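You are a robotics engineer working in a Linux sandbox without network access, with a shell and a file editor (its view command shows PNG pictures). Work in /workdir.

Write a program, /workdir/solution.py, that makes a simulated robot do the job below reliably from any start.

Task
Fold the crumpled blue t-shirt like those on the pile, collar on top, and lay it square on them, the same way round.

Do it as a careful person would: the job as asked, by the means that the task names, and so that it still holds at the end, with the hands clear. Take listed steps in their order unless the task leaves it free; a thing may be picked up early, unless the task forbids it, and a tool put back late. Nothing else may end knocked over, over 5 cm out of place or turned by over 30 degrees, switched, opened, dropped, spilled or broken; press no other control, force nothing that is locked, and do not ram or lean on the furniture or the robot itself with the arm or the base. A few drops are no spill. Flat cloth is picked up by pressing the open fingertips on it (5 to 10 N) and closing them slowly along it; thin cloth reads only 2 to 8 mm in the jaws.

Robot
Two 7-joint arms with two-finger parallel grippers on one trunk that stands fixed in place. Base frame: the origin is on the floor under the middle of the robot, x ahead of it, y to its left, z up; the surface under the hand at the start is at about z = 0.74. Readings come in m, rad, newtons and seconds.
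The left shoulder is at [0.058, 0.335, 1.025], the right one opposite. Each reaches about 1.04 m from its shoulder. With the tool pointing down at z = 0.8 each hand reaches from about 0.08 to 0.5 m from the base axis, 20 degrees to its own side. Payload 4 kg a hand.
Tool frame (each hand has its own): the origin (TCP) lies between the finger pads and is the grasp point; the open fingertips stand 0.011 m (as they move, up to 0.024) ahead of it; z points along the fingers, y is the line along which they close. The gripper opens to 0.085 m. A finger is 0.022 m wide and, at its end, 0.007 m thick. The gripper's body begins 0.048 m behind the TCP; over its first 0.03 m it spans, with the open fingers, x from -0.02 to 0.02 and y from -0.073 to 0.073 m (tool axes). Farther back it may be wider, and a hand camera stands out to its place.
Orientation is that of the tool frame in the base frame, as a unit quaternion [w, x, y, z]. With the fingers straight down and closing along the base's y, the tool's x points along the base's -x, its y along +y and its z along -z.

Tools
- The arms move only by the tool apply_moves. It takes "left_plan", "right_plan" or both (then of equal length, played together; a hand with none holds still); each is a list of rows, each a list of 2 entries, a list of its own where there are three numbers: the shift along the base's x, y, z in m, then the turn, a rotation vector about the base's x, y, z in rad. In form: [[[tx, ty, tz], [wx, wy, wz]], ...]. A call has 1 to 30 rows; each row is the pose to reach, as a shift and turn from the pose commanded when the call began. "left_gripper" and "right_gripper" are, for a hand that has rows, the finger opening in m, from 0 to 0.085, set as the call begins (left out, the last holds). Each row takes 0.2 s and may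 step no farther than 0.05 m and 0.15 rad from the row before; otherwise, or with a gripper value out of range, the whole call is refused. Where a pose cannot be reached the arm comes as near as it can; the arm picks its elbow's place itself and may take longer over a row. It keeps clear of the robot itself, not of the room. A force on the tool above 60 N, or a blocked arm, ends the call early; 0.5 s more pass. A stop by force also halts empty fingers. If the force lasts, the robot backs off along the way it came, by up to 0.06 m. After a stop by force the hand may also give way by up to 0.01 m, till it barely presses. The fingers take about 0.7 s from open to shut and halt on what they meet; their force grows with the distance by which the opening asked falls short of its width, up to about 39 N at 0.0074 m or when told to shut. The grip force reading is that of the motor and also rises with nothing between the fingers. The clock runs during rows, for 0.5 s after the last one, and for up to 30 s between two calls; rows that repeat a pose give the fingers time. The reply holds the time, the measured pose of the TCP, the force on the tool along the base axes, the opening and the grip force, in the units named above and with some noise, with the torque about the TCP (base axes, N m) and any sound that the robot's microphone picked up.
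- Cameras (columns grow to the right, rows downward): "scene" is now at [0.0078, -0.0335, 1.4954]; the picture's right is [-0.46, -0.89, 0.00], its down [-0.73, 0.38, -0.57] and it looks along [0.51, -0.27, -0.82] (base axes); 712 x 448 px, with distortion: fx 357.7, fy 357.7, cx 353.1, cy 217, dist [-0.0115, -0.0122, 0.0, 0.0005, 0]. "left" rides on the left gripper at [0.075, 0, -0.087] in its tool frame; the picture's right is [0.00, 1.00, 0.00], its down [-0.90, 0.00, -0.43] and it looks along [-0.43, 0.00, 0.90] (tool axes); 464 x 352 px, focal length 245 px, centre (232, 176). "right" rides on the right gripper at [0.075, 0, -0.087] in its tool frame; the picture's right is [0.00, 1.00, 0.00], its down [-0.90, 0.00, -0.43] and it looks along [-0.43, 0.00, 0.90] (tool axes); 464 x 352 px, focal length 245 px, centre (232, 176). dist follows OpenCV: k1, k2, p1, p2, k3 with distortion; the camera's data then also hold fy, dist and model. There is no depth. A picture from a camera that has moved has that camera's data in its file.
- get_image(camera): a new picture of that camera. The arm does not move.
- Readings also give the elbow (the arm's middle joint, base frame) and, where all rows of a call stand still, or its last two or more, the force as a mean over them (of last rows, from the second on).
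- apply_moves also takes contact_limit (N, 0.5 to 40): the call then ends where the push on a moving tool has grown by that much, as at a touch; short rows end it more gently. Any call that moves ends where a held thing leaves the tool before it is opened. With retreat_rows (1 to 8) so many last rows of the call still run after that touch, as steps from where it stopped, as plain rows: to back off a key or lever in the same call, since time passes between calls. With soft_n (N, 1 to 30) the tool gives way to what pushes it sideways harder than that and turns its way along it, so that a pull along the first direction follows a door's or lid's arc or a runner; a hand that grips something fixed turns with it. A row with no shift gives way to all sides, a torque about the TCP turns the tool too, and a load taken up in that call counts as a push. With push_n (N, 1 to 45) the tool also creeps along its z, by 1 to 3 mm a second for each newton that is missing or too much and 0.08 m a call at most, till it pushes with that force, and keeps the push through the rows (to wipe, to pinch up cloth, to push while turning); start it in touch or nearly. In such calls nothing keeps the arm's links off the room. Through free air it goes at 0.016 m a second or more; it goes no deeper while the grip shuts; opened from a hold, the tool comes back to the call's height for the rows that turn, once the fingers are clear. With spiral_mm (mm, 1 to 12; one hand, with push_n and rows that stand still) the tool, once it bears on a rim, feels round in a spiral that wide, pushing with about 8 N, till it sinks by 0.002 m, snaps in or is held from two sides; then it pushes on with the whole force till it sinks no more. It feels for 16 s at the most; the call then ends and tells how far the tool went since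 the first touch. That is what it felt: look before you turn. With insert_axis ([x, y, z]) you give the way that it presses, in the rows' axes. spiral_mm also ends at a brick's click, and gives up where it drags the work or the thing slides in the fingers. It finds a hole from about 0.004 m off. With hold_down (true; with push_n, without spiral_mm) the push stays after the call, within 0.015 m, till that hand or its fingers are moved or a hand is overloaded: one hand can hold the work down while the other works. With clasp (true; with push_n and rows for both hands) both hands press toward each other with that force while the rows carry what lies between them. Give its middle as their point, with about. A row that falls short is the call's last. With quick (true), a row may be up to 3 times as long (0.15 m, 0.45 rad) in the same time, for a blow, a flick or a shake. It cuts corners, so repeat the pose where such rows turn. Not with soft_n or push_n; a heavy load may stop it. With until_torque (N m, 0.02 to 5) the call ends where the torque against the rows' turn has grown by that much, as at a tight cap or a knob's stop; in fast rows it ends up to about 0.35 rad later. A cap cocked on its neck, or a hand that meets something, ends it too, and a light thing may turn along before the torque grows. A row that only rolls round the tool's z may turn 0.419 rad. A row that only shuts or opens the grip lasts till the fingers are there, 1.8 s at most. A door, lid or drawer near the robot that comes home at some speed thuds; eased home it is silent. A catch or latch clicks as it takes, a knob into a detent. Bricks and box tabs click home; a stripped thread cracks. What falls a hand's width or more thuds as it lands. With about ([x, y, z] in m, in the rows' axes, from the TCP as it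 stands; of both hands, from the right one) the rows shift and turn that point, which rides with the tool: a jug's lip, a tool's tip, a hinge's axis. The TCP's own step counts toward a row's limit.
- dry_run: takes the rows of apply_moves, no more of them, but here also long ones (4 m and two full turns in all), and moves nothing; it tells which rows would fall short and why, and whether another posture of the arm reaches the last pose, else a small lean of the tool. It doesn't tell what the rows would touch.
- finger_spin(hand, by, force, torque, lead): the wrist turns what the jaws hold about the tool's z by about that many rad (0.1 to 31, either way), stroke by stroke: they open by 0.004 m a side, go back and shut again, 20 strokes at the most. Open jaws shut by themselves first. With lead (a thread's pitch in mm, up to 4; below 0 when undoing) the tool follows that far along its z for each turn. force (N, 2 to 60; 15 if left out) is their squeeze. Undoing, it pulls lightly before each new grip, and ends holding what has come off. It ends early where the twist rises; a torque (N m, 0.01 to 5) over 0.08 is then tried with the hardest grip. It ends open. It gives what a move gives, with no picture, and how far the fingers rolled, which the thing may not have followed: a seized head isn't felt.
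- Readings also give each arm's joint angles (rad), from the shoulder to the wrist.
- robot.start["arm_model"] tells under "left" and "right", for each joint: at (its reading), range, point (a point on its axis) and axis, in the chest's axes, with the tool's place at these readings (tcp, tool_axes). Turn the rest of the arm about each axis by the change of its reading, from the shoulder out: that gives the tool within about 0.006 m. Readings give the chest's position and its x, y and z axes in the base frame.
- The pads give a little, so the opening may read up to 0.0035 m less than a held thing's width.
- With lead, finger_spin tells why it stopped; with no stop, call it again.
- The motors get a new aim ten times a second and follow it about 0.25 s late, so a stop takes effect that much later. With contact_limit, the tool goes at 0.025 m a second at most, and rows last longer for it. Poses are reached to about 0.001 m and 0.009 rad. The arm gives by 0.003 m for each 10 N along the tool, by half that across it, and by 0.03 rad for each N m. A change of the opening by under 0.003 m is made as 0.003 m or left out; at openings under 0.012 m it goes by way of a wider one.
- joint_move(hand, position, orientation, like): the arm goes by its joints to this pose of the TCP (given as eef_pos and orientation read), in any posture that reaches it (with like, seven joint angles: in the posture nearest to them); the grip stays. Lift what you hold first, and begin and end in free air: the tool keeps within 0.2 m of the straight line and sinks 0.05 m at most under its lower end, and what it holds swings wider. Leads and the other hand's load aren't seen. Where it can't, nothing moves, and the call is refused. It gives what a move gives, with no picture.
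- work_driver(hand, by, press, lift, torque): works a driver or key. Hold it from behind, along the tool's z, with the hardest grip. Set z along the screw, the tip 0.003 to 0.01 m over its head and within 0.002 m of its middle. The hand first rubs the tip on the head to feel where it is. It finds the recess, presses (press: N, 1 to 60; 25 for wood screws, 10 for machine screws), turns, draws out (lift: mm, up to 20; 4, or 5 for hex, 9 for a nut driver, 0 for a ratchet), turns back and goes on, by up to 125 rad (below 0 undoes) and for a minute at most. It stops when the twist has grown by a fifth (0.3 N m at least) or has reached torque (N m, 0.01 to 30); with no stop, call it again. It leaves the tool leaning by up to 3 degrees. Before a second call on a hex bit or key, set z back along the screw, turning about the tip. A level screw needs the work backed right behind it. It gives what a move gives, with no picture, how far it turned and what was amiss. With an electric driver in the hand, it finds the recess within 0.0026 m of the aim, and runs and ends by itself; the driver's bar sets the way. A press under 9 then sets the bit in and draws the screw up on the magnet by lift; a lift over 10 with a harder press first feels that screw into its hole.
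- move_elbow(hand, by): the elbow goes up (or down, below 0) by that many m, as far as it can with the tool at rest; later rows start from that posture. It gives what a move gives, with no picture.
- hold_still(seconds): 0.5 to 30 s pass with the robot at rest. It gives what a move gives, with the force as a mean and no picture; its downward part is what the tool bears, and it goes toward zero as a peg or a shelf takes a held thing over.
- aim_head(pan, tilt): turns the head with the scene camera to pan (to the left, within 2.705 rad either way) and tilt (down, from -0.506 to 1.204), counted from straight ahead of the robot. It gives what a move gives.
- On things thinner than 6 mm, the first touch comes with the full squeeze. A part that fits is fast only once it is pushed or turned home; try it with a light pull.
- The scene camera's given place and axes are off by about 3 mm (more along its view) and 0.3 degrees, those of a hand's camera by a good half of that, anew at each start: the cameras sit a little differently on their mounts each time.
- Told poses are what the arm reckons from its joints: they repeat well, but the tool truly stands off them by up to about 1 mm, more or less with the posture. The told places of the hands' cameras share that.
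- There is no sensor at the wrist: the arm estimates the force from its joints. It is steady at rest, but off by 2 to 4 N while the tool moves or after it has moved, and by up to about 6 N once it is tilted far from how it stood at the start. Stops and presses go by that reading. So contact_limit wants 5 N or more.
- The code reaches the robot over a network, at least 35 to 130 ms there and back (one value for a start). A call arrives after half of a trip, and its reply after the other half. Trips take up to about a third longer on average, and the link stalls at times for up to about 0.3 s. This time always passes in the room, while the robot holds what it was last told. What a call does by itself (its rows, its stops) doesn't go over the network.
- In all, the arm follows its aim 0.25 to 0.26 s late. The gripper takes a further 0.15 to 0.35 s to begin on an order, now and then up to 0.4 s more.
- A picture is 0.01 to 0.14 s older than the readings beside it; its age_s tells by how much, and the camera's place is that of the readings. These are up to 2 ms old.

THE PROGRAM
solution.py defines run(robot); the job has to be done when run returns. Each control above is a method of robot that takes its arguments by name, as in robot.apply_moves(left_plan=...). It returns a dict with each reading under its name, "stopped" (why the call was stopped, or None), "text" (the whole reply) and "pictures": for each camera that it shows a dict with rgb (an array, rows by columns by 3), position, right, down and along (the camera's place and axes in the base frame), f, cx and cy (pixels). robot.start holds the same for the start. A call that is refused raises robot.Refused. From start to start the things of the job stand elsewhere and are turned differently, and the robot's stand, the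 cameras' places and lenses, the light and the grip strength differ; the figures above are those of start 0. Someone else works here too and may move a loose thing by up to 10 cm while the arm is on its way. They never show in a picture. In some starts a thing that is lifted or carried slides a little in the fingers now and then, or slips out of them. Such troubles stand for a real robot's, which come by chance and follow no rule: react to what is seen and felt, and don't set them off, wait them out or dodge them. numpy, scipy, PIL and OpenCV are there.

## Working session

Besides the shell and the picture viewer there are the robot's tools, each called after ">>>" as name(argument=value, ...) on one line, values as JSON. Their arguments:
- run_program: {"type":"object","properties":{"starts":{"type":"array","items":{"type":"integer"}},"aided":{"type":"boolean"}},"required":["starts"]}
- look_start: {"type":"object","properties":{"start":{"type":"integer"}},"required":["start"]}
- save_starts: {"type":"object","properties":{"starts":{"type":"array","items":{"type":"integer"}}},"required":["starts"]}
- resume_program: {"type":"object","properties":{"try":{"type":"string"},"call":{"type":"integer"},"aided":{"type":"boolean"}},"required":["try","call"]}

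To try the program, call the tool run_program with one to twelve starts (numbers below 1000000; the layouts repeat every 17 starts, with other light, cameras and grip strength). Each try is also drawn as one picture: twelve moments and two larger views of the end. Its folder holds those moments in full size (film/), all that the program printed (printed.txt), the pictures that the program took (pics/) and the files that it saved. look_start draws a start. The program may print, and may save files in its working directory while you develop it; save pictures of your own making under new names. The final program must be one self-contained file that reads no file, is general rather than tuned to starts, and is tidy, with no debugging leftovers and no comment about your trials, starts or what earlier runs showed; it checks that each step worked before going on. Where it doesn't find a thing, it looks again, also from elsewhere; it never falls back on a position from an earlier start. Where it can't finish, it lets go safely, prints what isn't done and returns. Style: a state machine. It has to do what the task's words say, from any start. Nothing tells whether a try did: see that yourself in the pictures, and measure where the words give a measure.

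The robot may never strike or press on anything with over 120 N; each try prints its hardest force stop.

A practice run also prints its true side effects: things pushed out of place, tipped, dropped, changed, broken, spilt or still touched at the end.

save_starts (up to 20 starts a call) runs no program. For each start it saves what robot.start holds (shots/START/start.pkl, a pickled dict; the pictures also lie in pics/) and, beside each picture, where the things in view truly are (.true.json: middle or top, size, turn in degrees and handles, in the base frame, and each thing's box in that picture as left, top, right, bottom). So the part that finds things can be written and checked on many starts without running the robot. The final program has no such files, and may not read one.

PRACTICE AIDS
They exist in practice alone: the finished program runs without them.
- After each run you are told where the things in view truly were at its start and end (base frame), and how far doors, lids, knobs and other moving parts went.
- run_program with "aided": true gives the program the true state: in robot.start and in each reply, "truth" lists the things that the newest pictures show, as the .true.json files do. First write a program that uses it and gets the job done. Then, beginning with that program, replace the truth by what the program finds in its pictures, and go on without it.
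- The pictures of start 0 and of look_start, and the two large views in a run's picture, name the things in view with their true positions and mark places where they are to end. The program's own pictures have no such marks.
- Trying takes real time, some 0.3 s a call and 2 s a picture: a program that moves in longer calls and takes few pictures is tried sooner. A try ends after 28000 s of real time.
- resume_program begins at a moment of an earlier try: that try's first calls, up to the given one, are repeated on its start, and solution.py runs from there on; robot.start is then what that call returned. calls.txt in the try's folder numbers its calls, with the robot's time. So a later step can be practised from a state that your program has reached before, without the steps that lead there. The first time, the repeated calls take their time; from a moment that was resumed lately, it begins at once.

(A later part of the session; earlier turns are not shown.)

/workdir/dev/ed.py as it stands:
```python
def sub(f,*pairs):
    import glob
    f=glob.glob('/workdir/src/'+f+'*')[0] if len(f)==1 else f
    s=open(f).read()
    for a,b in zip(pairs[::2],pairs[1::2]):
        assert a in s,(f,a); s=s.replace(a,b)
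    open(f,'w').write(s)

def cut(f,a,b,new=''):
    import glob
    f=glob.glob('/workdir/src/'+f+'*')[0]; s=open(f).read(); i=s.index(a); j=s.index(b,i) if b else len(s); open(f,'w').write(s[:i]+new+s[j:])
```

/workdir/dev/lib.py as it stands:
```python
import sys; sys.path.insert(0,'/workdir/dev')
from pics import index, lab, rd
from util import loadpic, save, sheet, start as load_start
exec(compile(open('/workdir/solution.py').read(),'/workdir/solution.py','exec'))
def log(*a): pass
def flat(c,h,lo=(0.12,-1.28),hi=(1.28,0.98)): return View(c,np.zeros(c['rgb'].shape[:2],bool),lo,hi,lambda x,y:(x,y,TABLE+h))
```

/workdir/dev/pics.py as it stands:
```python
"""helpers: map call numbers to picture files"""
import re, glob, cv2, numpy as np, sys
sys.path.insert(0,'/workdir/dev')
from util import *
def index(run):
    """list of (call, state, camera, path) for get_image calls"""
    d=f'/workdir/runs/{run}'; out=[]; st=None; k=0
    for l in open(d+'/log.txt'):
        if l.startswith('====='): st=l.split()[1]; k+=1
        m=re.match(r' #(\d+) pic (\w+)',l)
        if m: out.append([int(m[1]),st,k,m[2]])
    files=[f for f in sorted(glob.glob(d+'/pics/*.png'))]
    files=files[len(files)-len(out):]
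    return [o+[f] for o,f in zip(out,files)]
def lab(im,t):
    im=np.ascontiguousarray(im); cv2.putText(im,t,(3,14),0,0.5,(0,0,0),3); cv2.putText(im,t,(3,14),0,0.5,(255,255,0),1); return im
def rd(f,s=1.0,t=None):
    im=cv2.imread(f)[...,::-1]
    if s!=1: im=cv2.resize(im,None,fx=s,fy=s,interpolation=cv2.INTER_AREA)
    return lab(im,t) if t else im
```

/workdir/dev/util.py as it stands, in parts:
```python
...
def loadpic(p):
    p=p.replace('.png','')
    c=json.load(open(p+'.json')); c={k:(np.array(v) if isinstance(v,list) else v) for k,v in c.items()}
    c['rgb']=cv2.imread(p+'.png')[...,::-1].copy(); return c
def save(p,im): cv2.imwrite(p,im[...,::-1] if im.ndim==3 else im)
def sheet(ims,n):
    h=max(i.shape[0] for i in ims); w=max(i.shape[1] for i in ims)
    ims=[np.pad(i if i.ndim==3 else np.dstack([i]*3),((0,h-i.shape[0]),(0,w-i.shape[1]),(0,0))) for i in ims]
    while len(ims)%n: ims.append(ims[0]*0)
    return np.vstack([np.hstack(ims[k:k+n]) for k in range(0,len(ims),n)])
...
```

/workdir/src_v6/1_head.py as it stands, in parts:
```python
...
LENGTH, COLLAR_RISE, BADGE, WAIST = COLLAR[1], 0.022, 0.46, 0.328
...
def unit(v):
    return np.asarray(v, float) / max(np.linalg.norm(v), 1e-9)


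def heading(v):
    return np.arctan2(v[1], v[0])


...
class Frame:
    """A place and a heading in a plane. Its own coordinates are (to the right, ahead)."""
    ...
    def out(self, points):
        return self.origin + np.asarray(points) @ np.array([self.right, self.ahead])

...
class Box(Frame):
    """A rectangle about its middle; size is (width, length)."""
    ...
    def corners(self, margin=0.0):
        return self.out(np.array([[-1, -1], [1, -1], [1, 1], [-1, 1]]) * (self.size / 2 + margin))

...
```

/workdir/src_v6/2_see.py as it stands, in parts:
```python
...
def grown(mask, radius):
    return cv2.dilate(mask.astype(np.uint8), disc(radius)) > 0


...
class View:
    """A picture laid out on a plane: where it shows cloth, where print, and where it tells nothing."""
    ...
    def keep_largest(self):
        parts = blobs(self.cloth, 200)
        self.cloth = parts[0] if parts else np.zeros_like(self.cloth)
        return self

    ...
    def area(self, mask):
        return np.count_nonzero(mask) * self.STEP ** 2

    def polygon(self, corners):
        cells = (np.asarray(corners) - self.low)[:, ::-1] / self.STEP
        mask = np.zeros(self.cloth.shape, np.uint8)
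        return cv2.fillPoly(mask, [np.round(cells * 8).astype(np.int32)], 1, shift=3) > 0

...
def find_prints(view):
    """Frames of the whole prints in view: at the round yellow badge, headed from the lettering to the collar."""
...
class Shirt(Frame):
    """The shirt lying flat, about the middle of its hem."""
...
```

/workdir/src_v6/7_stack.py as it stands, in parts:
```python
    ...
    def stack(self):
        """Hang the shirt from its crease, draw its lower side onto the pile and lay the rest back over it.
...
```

View /tmp/s.png

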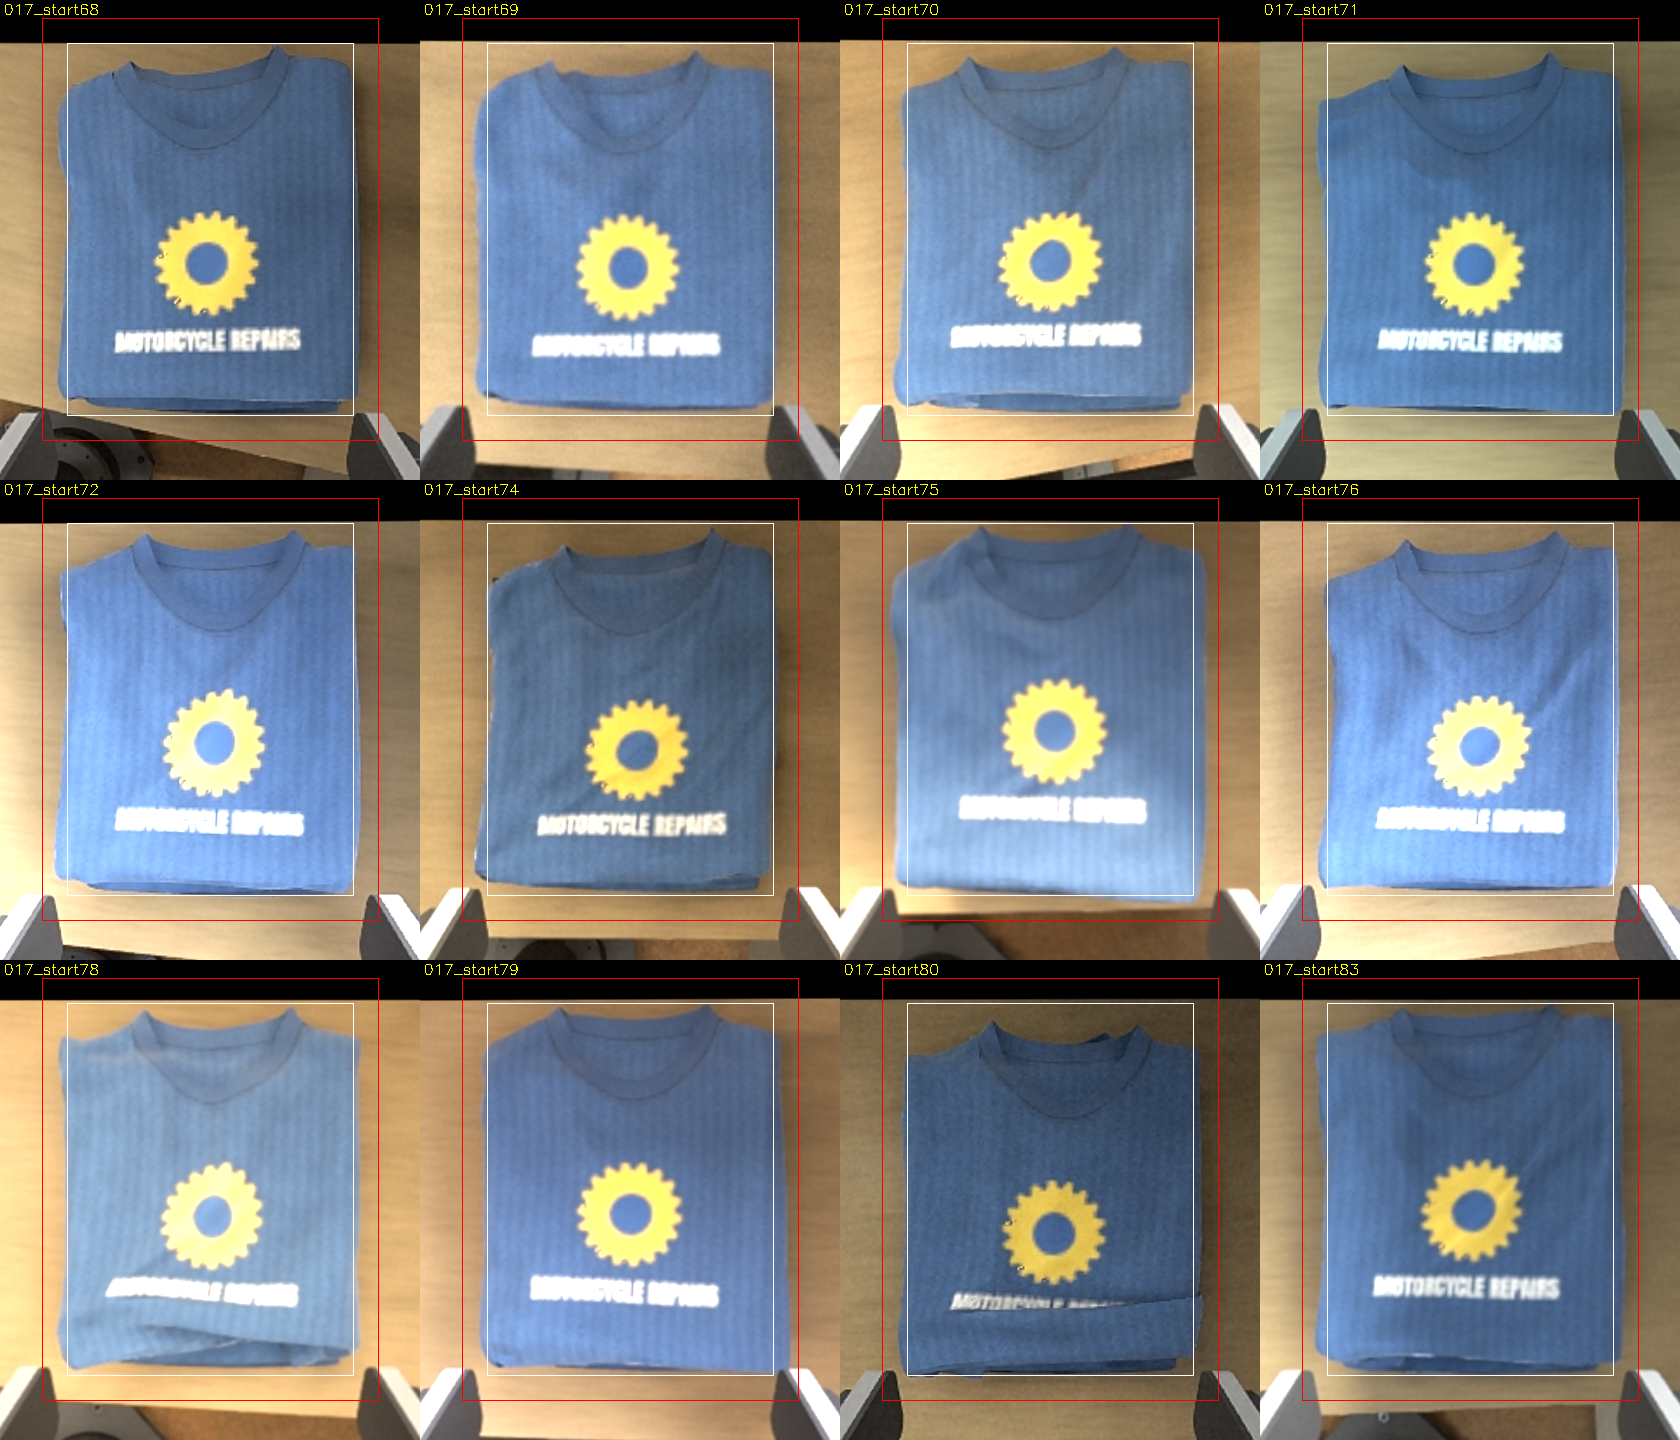

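```bash
cd /workdir && cat > dev/half.py <<'EOF'
"""half.py RUN [starts]: last rectified scene pictures of the laid and the halved shirt"""
import sys,glob,json; sys.path.insert(0,'/workdir/dev'); exec(open('/workdir/dev/lib.py').read())
ims=[]
for d in sorted(glob.glob(f'/workdir/runs/{sys.argv[1]}_start*'),key=lambda d:int(d.split('start')[1])):
    if len(sys.argv)>2 and d.split('start')[1] not in sys.argv[2:]: continue
    got=[]
    for f in sorted(glob.glob(d+'/pics/*_scene.png'))[::-1][:12]:
        c=loadpic(f); View.STEP=0.0025; B=[b for b in find_prints(flat(c,0.006)) if abs(b.angle+1.57)<0.5]
        if B: got.append((f,c,B[0]))
        elif got: break
    f,c,b=got[-1]; sh=Shirt(b.out([0,-BADGE]),b.angle); View.STEP=0.00125
    v=View(c,np.zeros(c['rgb'].shape[:2],bool),(-0.73,-0.37),(-0.25,0.37),lambda v,u:(*np.moveaxis(sh.out(np.stack([u,-v],-1)),-1,0),0.746))
    im=np.ascontiguousarray(np.clip(v.rgb*(110/np.median(v.rgb[v.blue][:,1])),0,255).astype(np.uint8)); y=int((0.73-WAIST)/View.STEP); im[y,::6]=255
    ims.append(lab(im,d.split('/')[-1]+' '+f[-13:-10]))
save('/tmp/s.png',sheet(ims,3))
EOF
python dev/half.py 017
```

```text
(no output)
```

View /tmp/s.png

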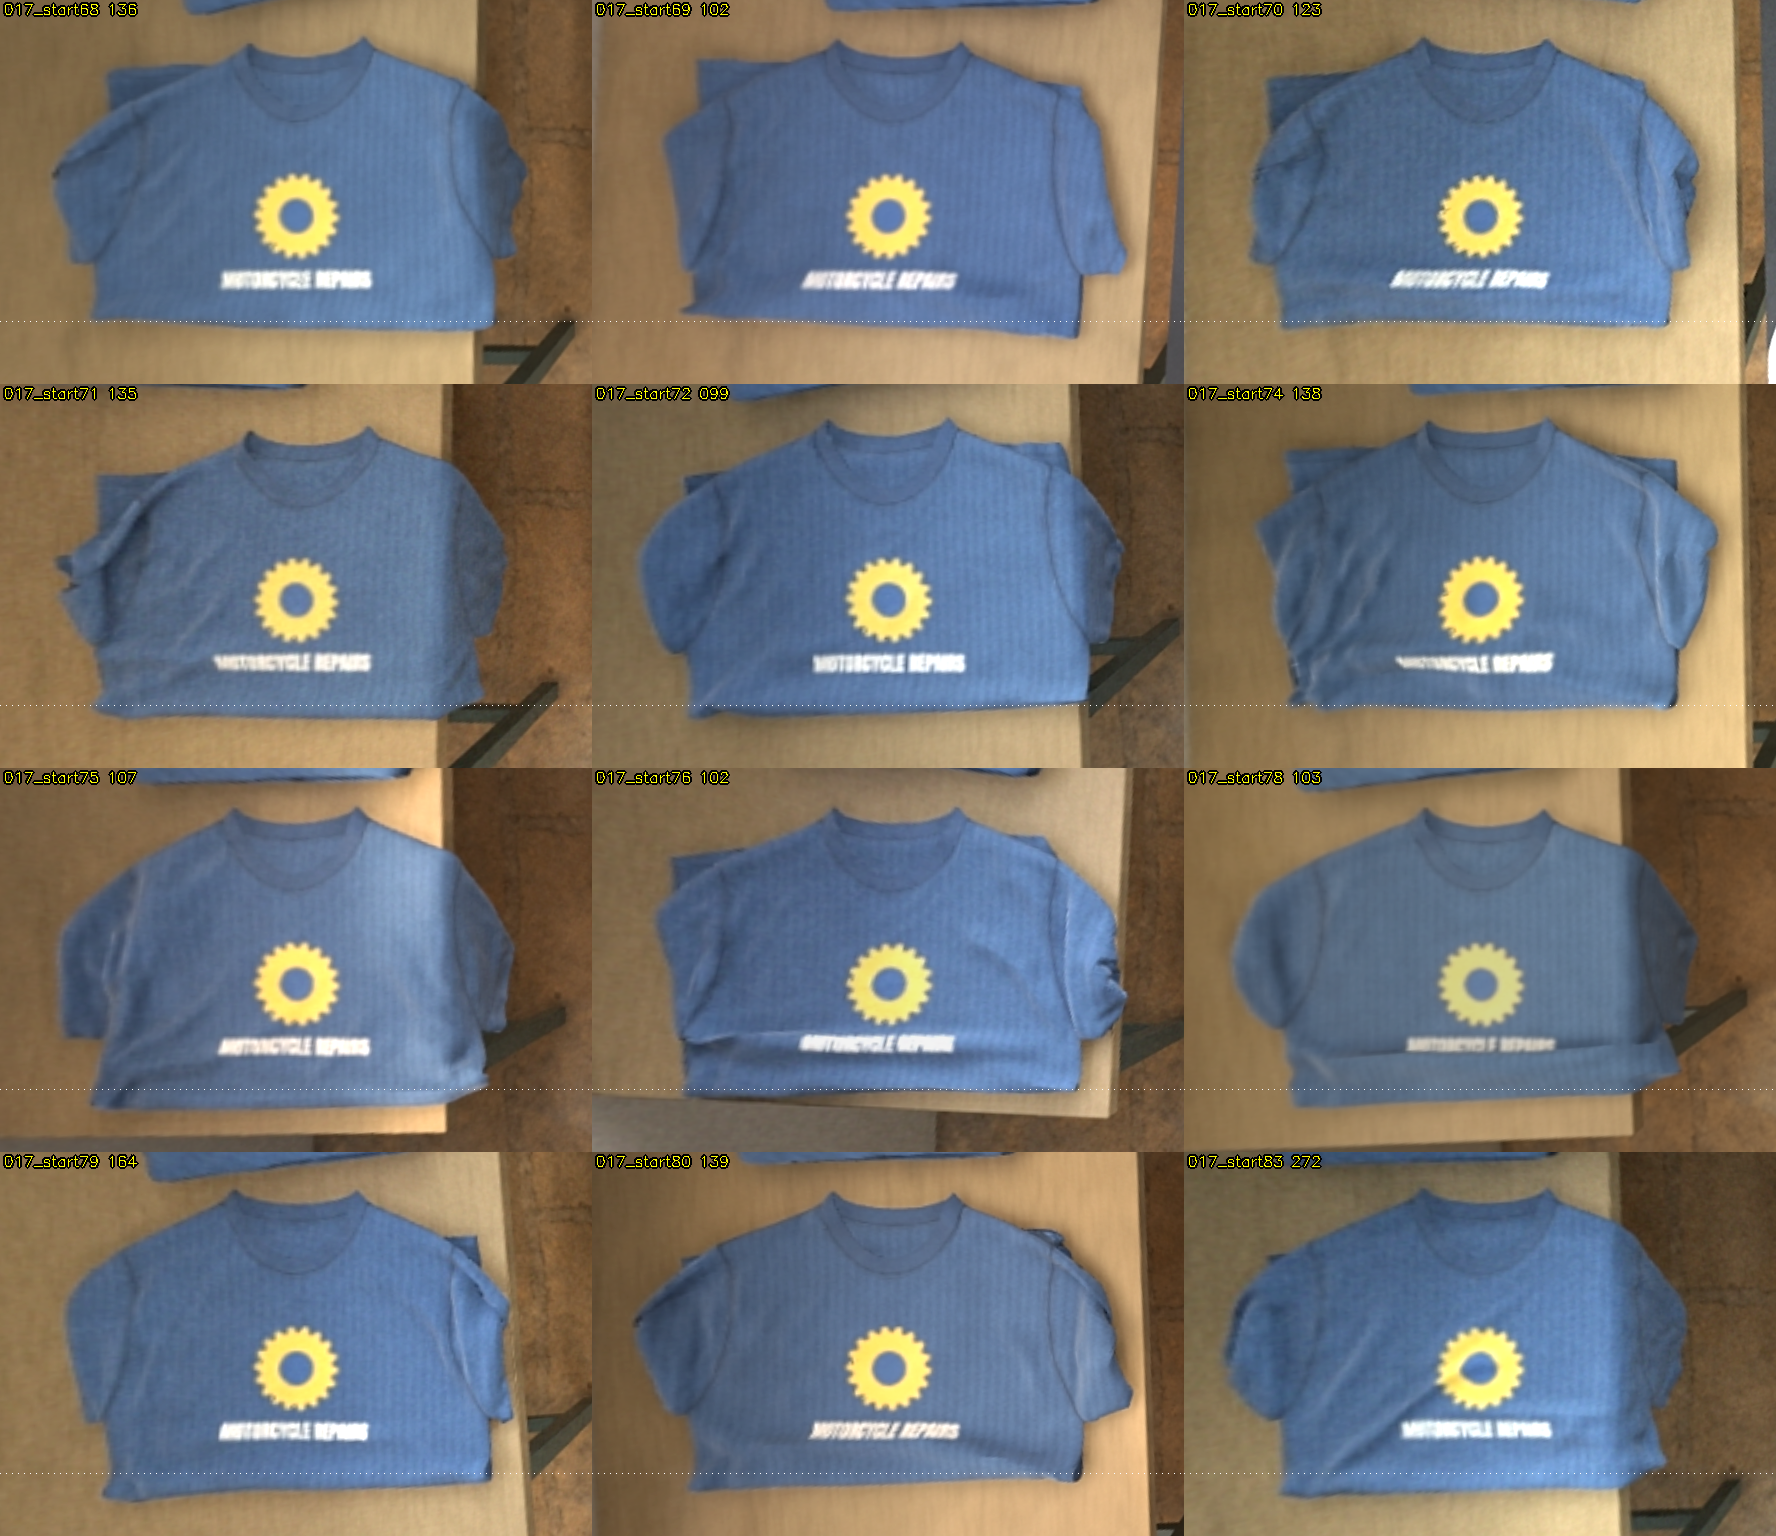

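```bash
cd /workdir && for d in runs/016_start* runs/015_start*; do echo $d; grep -A7 "===== fold_in_half" $d/log.txt | grep -E "apply_moves l[0-9][0-9]?,r" | head -2 | cut -c1-175; done; python dev/half.py 016 53 54 56 57 58 59 60 63 64 65 67
```

```text
runs/016_start53
 #178 apply_moves l23,r23 real 65 t=300.1 | [0.734 0.02  0.423] F[1.3, 0.9, -2.2] w0.0032 e0.29 | [0.302 0.019 0.406] F[0.5, 1.6, -1.0] w0.004 e-0.24 
 #181 apply_moves l18,r18 real 50 t=305.9 | [0.738 0.396 0.007] F[0.2, -1.8, 8.2] w0.0029 e0.41 | [0.303 0.396 0.026] F[2.0, 0.0, 0.7] w0.0036 e0.00 
runs/016_start54
 #259 apply_moves l23,r23 real 148 t=401.6 | [ 0.789 -0.131  0.431] F[-1.2, 1.4, 0.1] w0.0032 e0.22 | [ 0.359 -0.134  0.407] F[0.3, 0.8, 0.0] w0.0041 e-0.30 
 #262 apply_moves l18,r18 real 111 t=407.6 | [0.791 0.244 0.012] F[-0.8, -0.8, 3.8] w0.0032 e0.32 | [0.36  0.244 0.025] F[-3.2, -0.5, 1.3] w0.0036 e-0.05 
runs/016_start56
 #79 apply_moves l25,r25 real 123 t=133.1 | [ 0.795 -0.233  0.435] F[-1.1, 3.2, 5.7] w0.0031 e0.18 | [ 0.354 -0.233  0.408] F[1.2, 0.7, -1.0] w0.0031 e-0.34 
runs/016_start57
 #149 apply_moves l23,r23 real 74 t=221.1 | [ 0.777 -0.084  0.429] F[0.6, 2.3, 0.2] w0.0032 e0.25 | [ 0.351 -0.086  0.408] F[2.2, -0.3, 1.6] w0.0032 e-0.29 
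 #152 apply_moves l18,r18 real 64 t=226.9 | [0.781 0.29  0.008] F[-0.1, -1.3, 6.9] w0.0032 e0.36 | [0.351 0.292 0.024] F[-0.8, -1.9, 2.1] w0.0032 e-0.04 
runs/016_start58
 #83 apply_moves l24,r24 real 122 t=132.8 | [ 0.791 -0.193  0.432] F[-3.0, -1.5, -5.2] w0.0043 e0.11 | [ 0.356 -0.196  0.407] F[3.2, -0.6, -0.9] w0.0026 e-0.33 
 #86 apply_moves l21,r21 real 101 t=140.2 | [0.793 0.181 0.01 ] F[-1.1, 0.5, 2.3] w0.005 e0.30 | [0.357 0.181 0.022] F[0.0, -1.2, 1.9] w0.0026 e-0.07 
runs/016_start59
 #88 apply_moves l25,r25 real 128 t=137.1 | [ 0.793 -0.22   0.432] F[-0.6, 0.8, 1.4] w0.0031 e0.20 | [ 0.355 -0.222  0.406] F[2.7, -0.5, -1.9] w0.0036 e-0.34 
runs/016_start60
 #77 apply_moves l23,r23 real 114 t=121.3 | [ 0.785 -0.197  0.431] F[-0.4, 3.4, -1.6] w0.0032 e0.11 | [ 0.347 -0.199  0.405] F[1.7, -1.3, -2.4] w0.0032 e-0.33 
 #80 apply_moves l21,r21 real 110 t=127.8 | [0.788 0.177 0.009] F[-2.3, -0.1, 4.0] w0.0032 e0.30 | [0.348 0.178 0.022] F[1.8, -0.5, -0.9] w0.0032 e-0.07 
runs/016_start63
 #134 apply_moves l25,r25 real 75 t=190.3 | [ 0.788 -0.175  0.437] F[-6.9, -1.2, -1.0] w0.0039 e0.13 | [ 0.355 -0.176  0.408] F[0.6, 0.6, -1.6] w0.0029 e-0.33 
 #137 apply_moves l21,r21 real 72 t=196.9 | [0.79  0.201 0.009] F[-1.4, -1.7, 2.2] w0.0039 e0.31 | [0.355 0.201 0.025] F[0.2, 0.0, 0.1] w0.0023 e-0.04 
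runs/016_start64
 #121 apply_moves l22,r22 real 84 t=190.0 | [ 0.783 -0.175  0.429] F[-2.1, 0.7, -0.5] w0.0031 e0.20 | [ 0.363 -0.176  0.401] F[2.4, -0.5, -1.4] w0.0036 e-0.32 
 #124 apply_moves l18,r18 real 68 t=195.8 | [0.786 0.198 0.011] F[-0.3, -1.2, 4.8] w0.0031 e0.30 | [0.365 0.199 0.024] F[-0.3, 0.4, 2.1] w0.0031 e-0.08 
runs/016_start65
 #150 apply_moves l25,r25 real 140 t=232.1 | [ 0.796 -0.208  0.432] F[0.5, 4.9, -1.6] w0.0023 e0.19 | [ 0.351 -0.209  0.407] F[2.7, 0.8, -0.7] w0.0035 e-0.33 
 #153 apply_moves l23,r23 real 144 t=239.3 | [0.798 0.166 0.011] F[0.2, 0.3, 3.9] w0.0023 e0.28 | [0.352 0.168 0.022] F[-1.4, 1.9, 0.0] w0.0035 e-0.07 
runs/016_start66
runs/016_start67
 #78 apply_moves l22,r22 real 144 t=117.9 | [ 0.735 -0.233  0.434] F[-2.2, 0.5, 1.0] w0.0036 e0.20 | [ 0.296 -0.234  0.406] F[1.1, 0.6, -2.5] w0.0041 e-0.34 
 #81 apply_moves l16,r16 real 133 t=122.9 | [0.739 0.143 0.007] F[-2.9, -2.3, 9.5] w0.0036 e0.28 | [0.298 0.144 0.012] F[1.4, 1.5, 1.4] w0.0036 e-0.11 
runs/015_start34
runs/015_start35
 #205 apply_moves l23,r23 real 66 t=318.6 | [ 0.738 -0.136  0.43 ] F[-1.5, -1.1, -3.9] w0.0041 e0.24 | [ 0.305 -0.138  0.407] F[3.6, 0.7, -0.5] w0.0024 e-0.33 
 #208 apply_moves l17,r17 real 76 t=326.0 | [0.74  0.222 0.04 ] F[-1.4, -1.1, 0.2] w0.0041 e0.31 | [0.305 0.223 0.057] F[2.9, 2.3, -0.9] w0.0024 e-0.03 
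runs/015_start37
 #129 apply_moves l22,r22 real 105 t=193.3 | [ 0.8   -0.107  0.431] F[-0.1, -0.6, -1.8] w0.0045 e0.23 | [ 0.368 -0.112  0.404] F[0.6, -0.2, 0.0] w0.0028 e-0.28 
 #132 apply_moves l18,r18 real 75 t=199.1 | [0.802 0.263 0.01 ] F[0.0, -0.8, 5.2] w0.0028 e0.33 | [0.369 0.264 0.022] F[1.0, -1.0, -2.1] w0.0025 e-0.02 
runs/015_start38
 #79 apply_moves l21,r21 real 112 t=118.6 | [ 0.796 -0.13   0.43 ] F[2.8, -3.2, -1.9] w0.0041 e0.23 | [ 0.372 -0.132  0.404] F[0.1, -1.1, -1.3] w0.0019 e-0.28 
 #82 apply_moves l18,r18 real 98 t=124.3 | [0.798 0.242 0.008] F[0.6, -1.7, 2.6] w0.0036 e0.33 | [0.373 0.242 0.023] F[0.4, -1.7, -1.7] w0.0019 e-0.04 
runs/015_start40
 #83 apply_moves l23,r23 real 108 t=130.8 | [ 0.792 -0.09   0.426] F[-2.1, -1.7, -0.4] w0.0032 e0.25 | [ 0.346 -0.094  0.402] F[1.8, -0.1, -1.9] w0.002 e-0.29 
 #86 apply_moves l18,r18 real 103 t=136.8 | [0.793 0.28  0.009] F[-1.8, -0.1, 1.7] w0.0032 e0.35 | [0.347 0.281 0.023] F[1.9, -3.1, 0.0] w0.002 e0.01 
runs/015_start41
 #79 apply_moves l24,r24 real 238 t=130.4 | [ 0.796 -0.172  0.429] F[-2.8, 1.7, 2.2] w0.0023 e0.12 | [ 0.372 -0.176  0.401] F[0.3, 1.2, 0.1] w0.0032 e-0.31 
 #82 apply_moves l20,r20 real 164 t=136.8 | [0.798 0.198 0.01 ] F[0.4, -1.2, 4.1] w0.0023 e0.31 | [0.374 0.198 0.025] F[2.2, -0.7, 0.7] w0.0032 e-0.09 
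runs/015_start42
 #157 apply_moves l25,r25 real 109 t=251.1 | [ 0.804 -0.2    0.431] F[-5.3, -3.1, -3.2] w0.0033 e0.21 | [ 0.365 -0.201  0.404] F[2.0, -2.3, -0.5] w0.0036 e-0.33 
runs/015_start43
 #76 apply_moves l21,r21 real 127 t=129.2 | [ 0.776 -0.155  0.422] F[1.3, 0.2, -0.9] w0.004 e0.22 | [ 0.345 -0.157  0.399] F[2.4, 0.9, -0.6] w0.0044 e-0.32 
 #79 apply_moves l18,r18 real 90 t=134.9 | [0.779 0.216 0.008] F[0.8, -0.1, 3.3] w0.004 e0.31 | [0.348 0.216 0.024] F[-0.5, 0.8, -1.4] w0.004 e-0.05 
runs/015_start44
 #83 apply_moves l22,r22 real 117 t=126.5 | [ 0.801 -0.141  0.43 ] F[0.6, -1.3, 1.4] w0.0032 e0.22 | [ 0.367 -0.144  0.403] F[1.9, -0.4, -2.9] w0.0032 e-0.29 
 #86 apply_moves l18,r18 real 110 t=132.3 | [0.803 0.23  0.009] F[0.0, -2.5, 3.9] w0.0032 e0.33 | [0.368 0.23  0.025] F[0.6, 1.2, -1.6] w0.0029 e-0.08 
runs/015_start45
 #91 apply_moves l23,r23 real 240 t=137.0 | [ 0.802 -0.18   0.434] F[-0.6, 0.3, -0.7] w0.0032 e0.10 | [ 0.367 -0.182  0.407] F[0.1, -1.2, -0.7] w0.0036 e-0.32 
runs/015_start48
 #141 apply_moves l24,r24 real 81 t=212.2 | [ 0.799 -0.186  0.433] F[-2.2, 1.4, -1.7] w0.0032 e0.13 | [ 0.366 -0.186  0.405] F[3.1, 1.5, -1.5] w0.0032 e-0.32 
 #144 apply_moves l20,r20 real 74 t=218.5 | [0.803 0.187 0.009] F[-0.3, -0.9, 3.9] w0.0032 e0.30 | [0.368 0.186 0.023] F[1.5, 2.2, -0.5] w0.0028 e-0.07 
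runs/015_start49
 #115 apply_moves l23,r23 real 123 t=183.2 | [ 0.795 -0.14   0.424] F[-3.2, -1.5, -7.0] w0.0032 e0.21 | [ 0.373 -0.144  0.401] F[2.1, -1.6, 0.2] w0.0032 e-0.31 
 #118 apply_moves l18,r18 real 90 t=188.9 | [0.797 0.23  0.009] F[0.3, -2.5, 1.2] w0.0029 e0.30 | [0.373 0.23  0.023] F[1.2, 1.2, -0.4] w0.0029 e-0.03 Traceback (most recent call last):
  File "/workdir/dev/half.py", line 11, in <module>
    f,c,b=got[-1]; sh=Shirt(b.out([0,-BADGE]),b.angle); View.STEP=0.00125
          ~~~^^^^
IndexError: list index out of range
```

View /tmp/s.png

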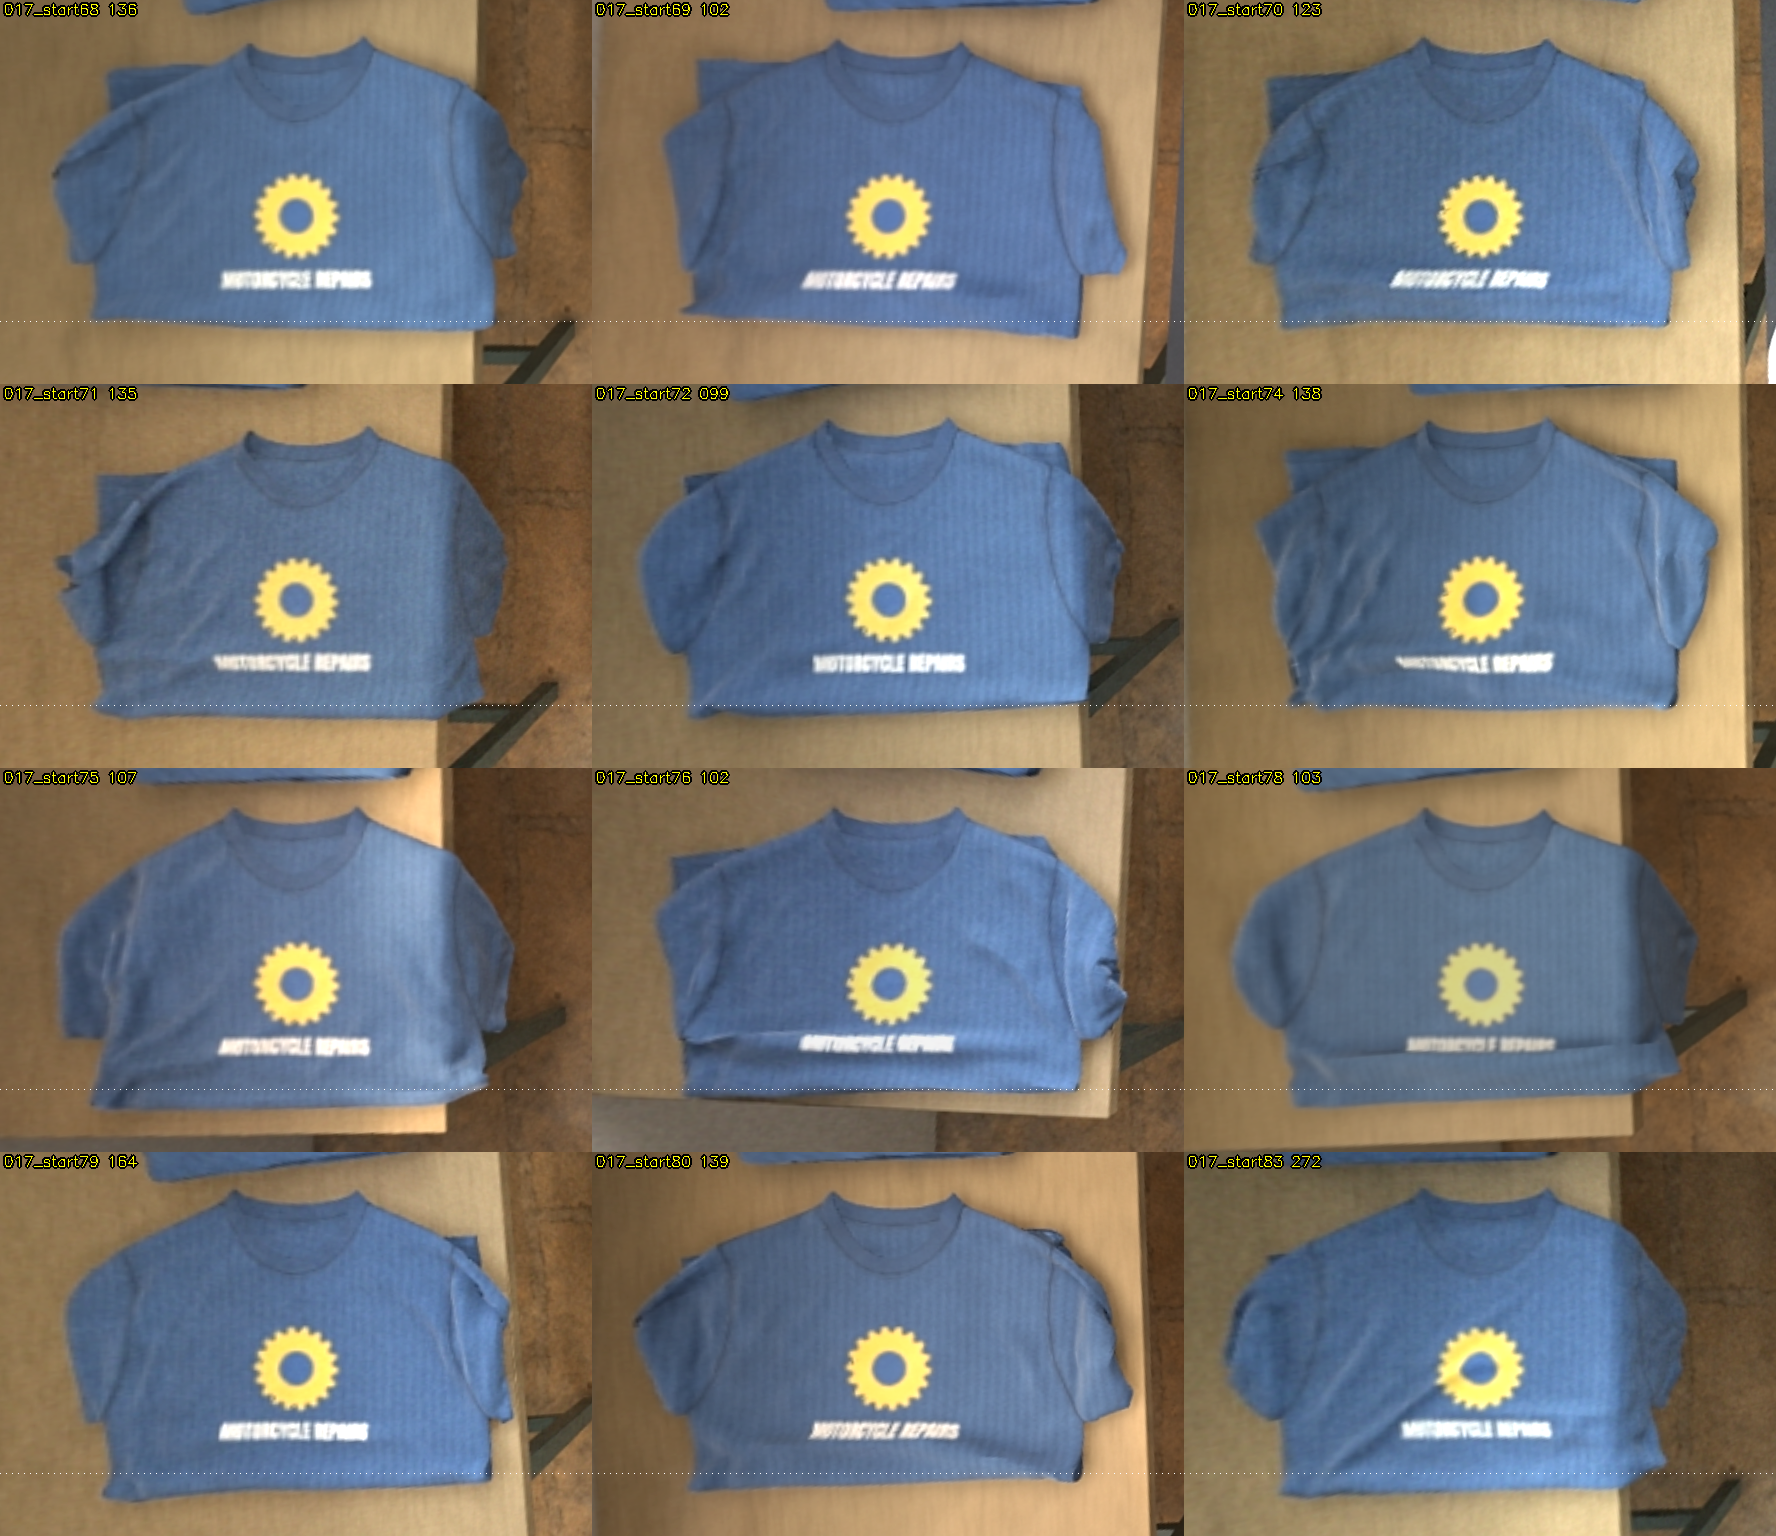

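```bash
cd /workdir && cat > dev/pleat.py <<'EOF'
import sys,glob,json; sys.path.insert(0,'/workdir/dev'); exec(open('/workdir/dev/lib.py').read())
F=[(d[-11:],sorted(glob.glob(d+'/pics/*_right.png'))[-1]) for d in sorted(glob.glob('/workdir/runs/017_start*'))]
for d in sorted(glob.glob('/workdir/runs/01[56]_start*')):
    F+=[(d[-11:],x[4]) for x in index(d.split('/')[-1]) if x[1]=='check_stack' and x[3]=='right']
ims=[]
for n,f in F:
    c=loadpic(f); R,D,A=(np.array(c[k]) for k in('right','down','along')); X=unit(-0.9*D-0.43*A); Z=unit(-0.43*D+0.9*A)
    tips=c['position']-0.075*X+0.109*Z; a=heading(R)+np.pi/2; pile=Box(Frame(tips[:2],a).out([0,0.125]),a,(0.276,0.344))
    v=flat(c,0.056,pile.origin-[.2,.18],pile.origin+[.2,.18]).keep_largest()
    light=np.log(cv2.GaussianBlur(v.rgb.astype(np.float32).sum(2),(0,0),0.8)+10)
    g=np.hypot(*np.gradient(light))
    m=v.polygon(Box(pile.out([0,-0.04]),pile.angle,(0.24,0.21)).corners())&~grown(~v.blue,4)
    print(n,[round(v.area(m&(g>t))*1e4,1) for t in(0.02,0.03,0.04,0.06)])
    im=np.clip(v.rgb*1.3,0,255).astype(np.uint8); im2=im.copy(); im2[~m]//=2; im2[m&(g>0.03)]=[255,0,0]
    ims.append(lab(cv2.resize(np.hstack([im[::-1,::-1],im2[::-1,::-1]]),None,fx=1.25,fy=1.25),n))
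save('/tmp/s.png',sheet(ims,5))
EOF
python dev/pleat.py
```

```text
017_start68 [np.float64(60.1), np.float64(7.2), np.float64(1.6), np.float64(0.6)]
017_start69 [np.float64(37.0), np.float64(7.3), np.float64(3.0), np.float64(1.1)]
017_start70 [np.float64(51.8), np.float64(7.2), np.float64(1.3), np.float64(0.2)]
017_start71 [np.float64(74.8), np.float64(24.8), np.float64(16.5), np.float64(12.9)]
017_start72 [np.float64(58.6), np.float64(11.8), np.float64(6.1), np.float64(3.0)]
017_start74 [np.float64(85.2), np.float64(23.4), np.float64(3.6), np.float64(0.1)]
017_start75 [np.float64(35.7), np.float64(3.4), np.float64(0.6), np.float64(0.1)]
017_start76 [np.float64(99.8), np.float64(34.2), np.float64(16.9), np.float64(5.8)]
017_start78 [np.float64(50.1), np.float64(26.8), np.float64(19.4), np.float64(11.7)]
017_start79 [np.float64(25.3), np.float64(1.6), np.float64(0.6), np.float64(0.1)]
017_start80 [np.float64(133.2), np.float64(52.6), np.float64(24.3), np.float64(14.4)]
017_start83 [np.float64(80.5), np.float64(25.6), np.float64(10.8), np.float64(6.0)]
015_start37 [np.float64(70.7), np.float64(25.9), np.float64(7.6), np.float64(1.3)]
015_start38 [np.float64(46.9), np.float64(5.9), np.float64(0.3), np.float64(0.0)]
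015_start41 [np.float64(57.3), np.float64(11.9), np.float64(1.1), np.float64(0.0)]
015_start44 [np.float64(51.2), np.float64(7.1), np.float64(0.5), np.float64(0.0)]
016_start53 [np.float64(64.8), np.float64(10.2), np.float64(1.0), np.float64(0.0)]
016_start56 [np.float64(34.7), np.float64(1.2), np.float64(0.1), np.float64(0.1)]
016_start57 [np.float64(229.1), np.float64(169.4), np.float64(122.6), np.float64(73.5)]
016_start58 [np.float64(57.8), np.float64(16.7), np.float64(8.4), np.float64(4.8)]
016_start59 [np.float64(114.5), np.float64(41.1), np.float64(11.7), np.float64(0.1)]
016_start60 [np.float64(45.0), np.float64(3.6), np.float64(0.3), np.float64(0.2)]
016_start63 [np.float64(46.5), np.float64(3.4), np.float64(0.1), np.float64(0.1)]
016_start64 [np.float64(56.3), np.float64(19.0), np.float64(8.6), np.float64(3.9)]
016_start65 [np.float64(65.8), np.float64(13.3), np.float64(3.6), np.float64(1.1)]
016_start67 [np.float64(59.8), np.float64(7.4), np.float64(1.6), np.float64(0.1)]
```

View /tmp/s.png

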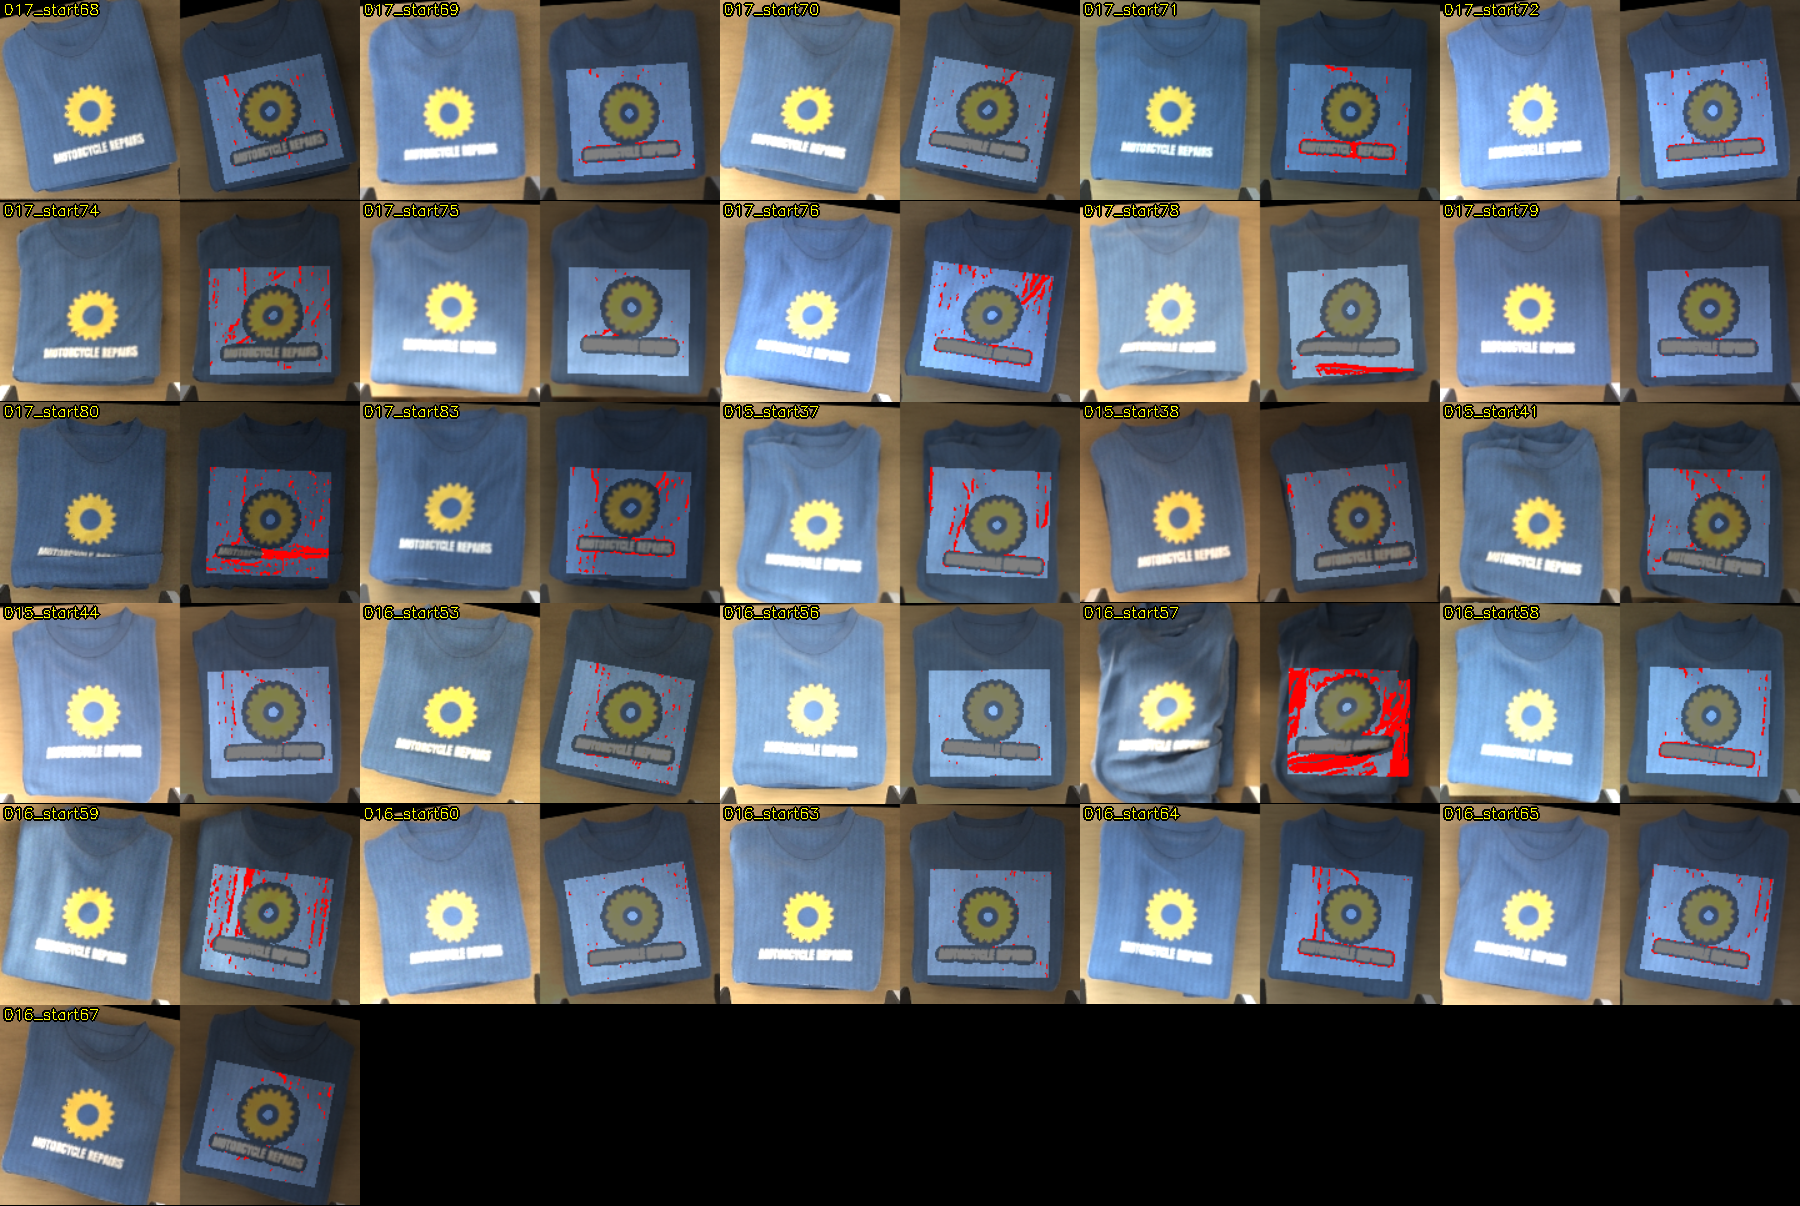

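```bash
cd /workdir && python - <<'EOF'
import sys; sys.path.insert(0,'/workdir/dev')
from ed import *
sub('dev/pleat.py',"    g=np.hypot(*np.gradient(light))\n","    sl=np.stack(np.gradient(light),-1); g=np.hypot(sl@pile.ahead,0.5*sl@pile.right); red=v.rgb[...,0]; pr=(red>1.35*cv2.medianBlur(red,25).astype(float))|~v.blue\n",
"&~grown(~v.blue,4)","&~grown(pr,3)",
"[round(v.area(m&(g>t))*1e4,1) for t in(0.02,0.03,0.04,0.06)]","[float(round(v.area(m&(g>t))*1e4,1)) for t in(0.03,0.04,0.05,0.06)],'letters',round(1e4*v.area(pr&v.polygon(Box(find_prints(v)[0].out([0,-0.085]),pile.angle,(0.22,0.055)).corners())),1)","g>0.03","g>0.04")
EOF
python dev/pleat.py
```

```text
017_start68 [0.4, 0.0, 0.0, 0.0] letters 39.7
017_start69 [0.5, 0.4, 0.0, 0.0] letters 42.3
017_start70 [0.7, 0.0, 0.0, 0.0] letters 41.4
017_start71 [2.5, 0.4, 0.0, 0.0] letters 38.6
017_start72 [0.0, 0.0, 0.0, 0.0] letters 40.1
017_start74 [4.6, 0.7, 0.1, 0.0] letters 40.1
017_start75 [1.8, 0.6, 0.3, 0.1] letters 41.4
017_start76 [7.4, 3.1, 1.7, 0.1] letters 38.4
017_start78 [24.4, 18.3, 14.2, 11.3] letters 35.6
017_start79 [0.4, 0.1, 0.0, 0.0] letters 41.8Traceback (most recent call last):
  File "/workdir/dev/pleat.py", line 13, in <module>
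    print(n,[float(round(v.area(m&(g>t))*1e4,1)) for t in(0.03,0.04,0.05,0.06)],'letters',round(1e4*v.area(pr&v.polygon(Box(find_prints(v)[0].out([0,-0.085]),pile.angle,(0.22,0.055)).corners())),1))
                                                                                                                            ~~~~~~~~~~~~~~^^^
IndexError: list index out of range
```

```bash
cd /workdir && sed -i 's/find_prints(v)\[0\].out(\[0,-0.085\])/pile.out([0,-0.105])/' dev/pleat.py && python dev/pleat.py | tail -17
```

```text
017_start79 [0.4, 0.1, 0.0, 0.0] letters 41.5
017_start80 [19.6, 8.6, 5.4, 3.6] letters 20.2
017_start83 [1.6, 0.1, 0.0, 0.0] letters 40.0
015_start37 [2.4, 0.8, 0.4, 0.3] letters 54.1
015_start38 [0.1, 0.1, 0.1, 0.0] letters 48.4
015_start41 [2.2, 0.4, 0.1, 0.1] letters 49.4
015_start44 [0.3, 0.1, 0.0, 0.0] letters 43.3
016_start53 [1.9, 0.8, 0.2, 0.0] letters 40.8
016_start56 [0.1, 0.0, 0.0, 0.0] letters 39.7
016_start57 [119.1, 76.4, 57.6, 47.1] letters 35.7
016_start58 [1.1, 0.2, 0.0, 0.0] letters 39.6
016_start59 [1.4, 0.1, 0.1, 0.0] letters 40.2
016_start60 [0.2, 0.1, 0.1, 0.0] letters 41.9
016_start63 [0.1, 0.0, 0.0, 0.0] letters 40.3
016_start64 [1.6, 0.3, 0.1, 0.0] letters 40.4
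016_start65 [0.6, 0.1, 0.0, 0.0] letters 40.6
016_start67 [1.6, 0.5, 0.0, 0.0] letters 41.6
```

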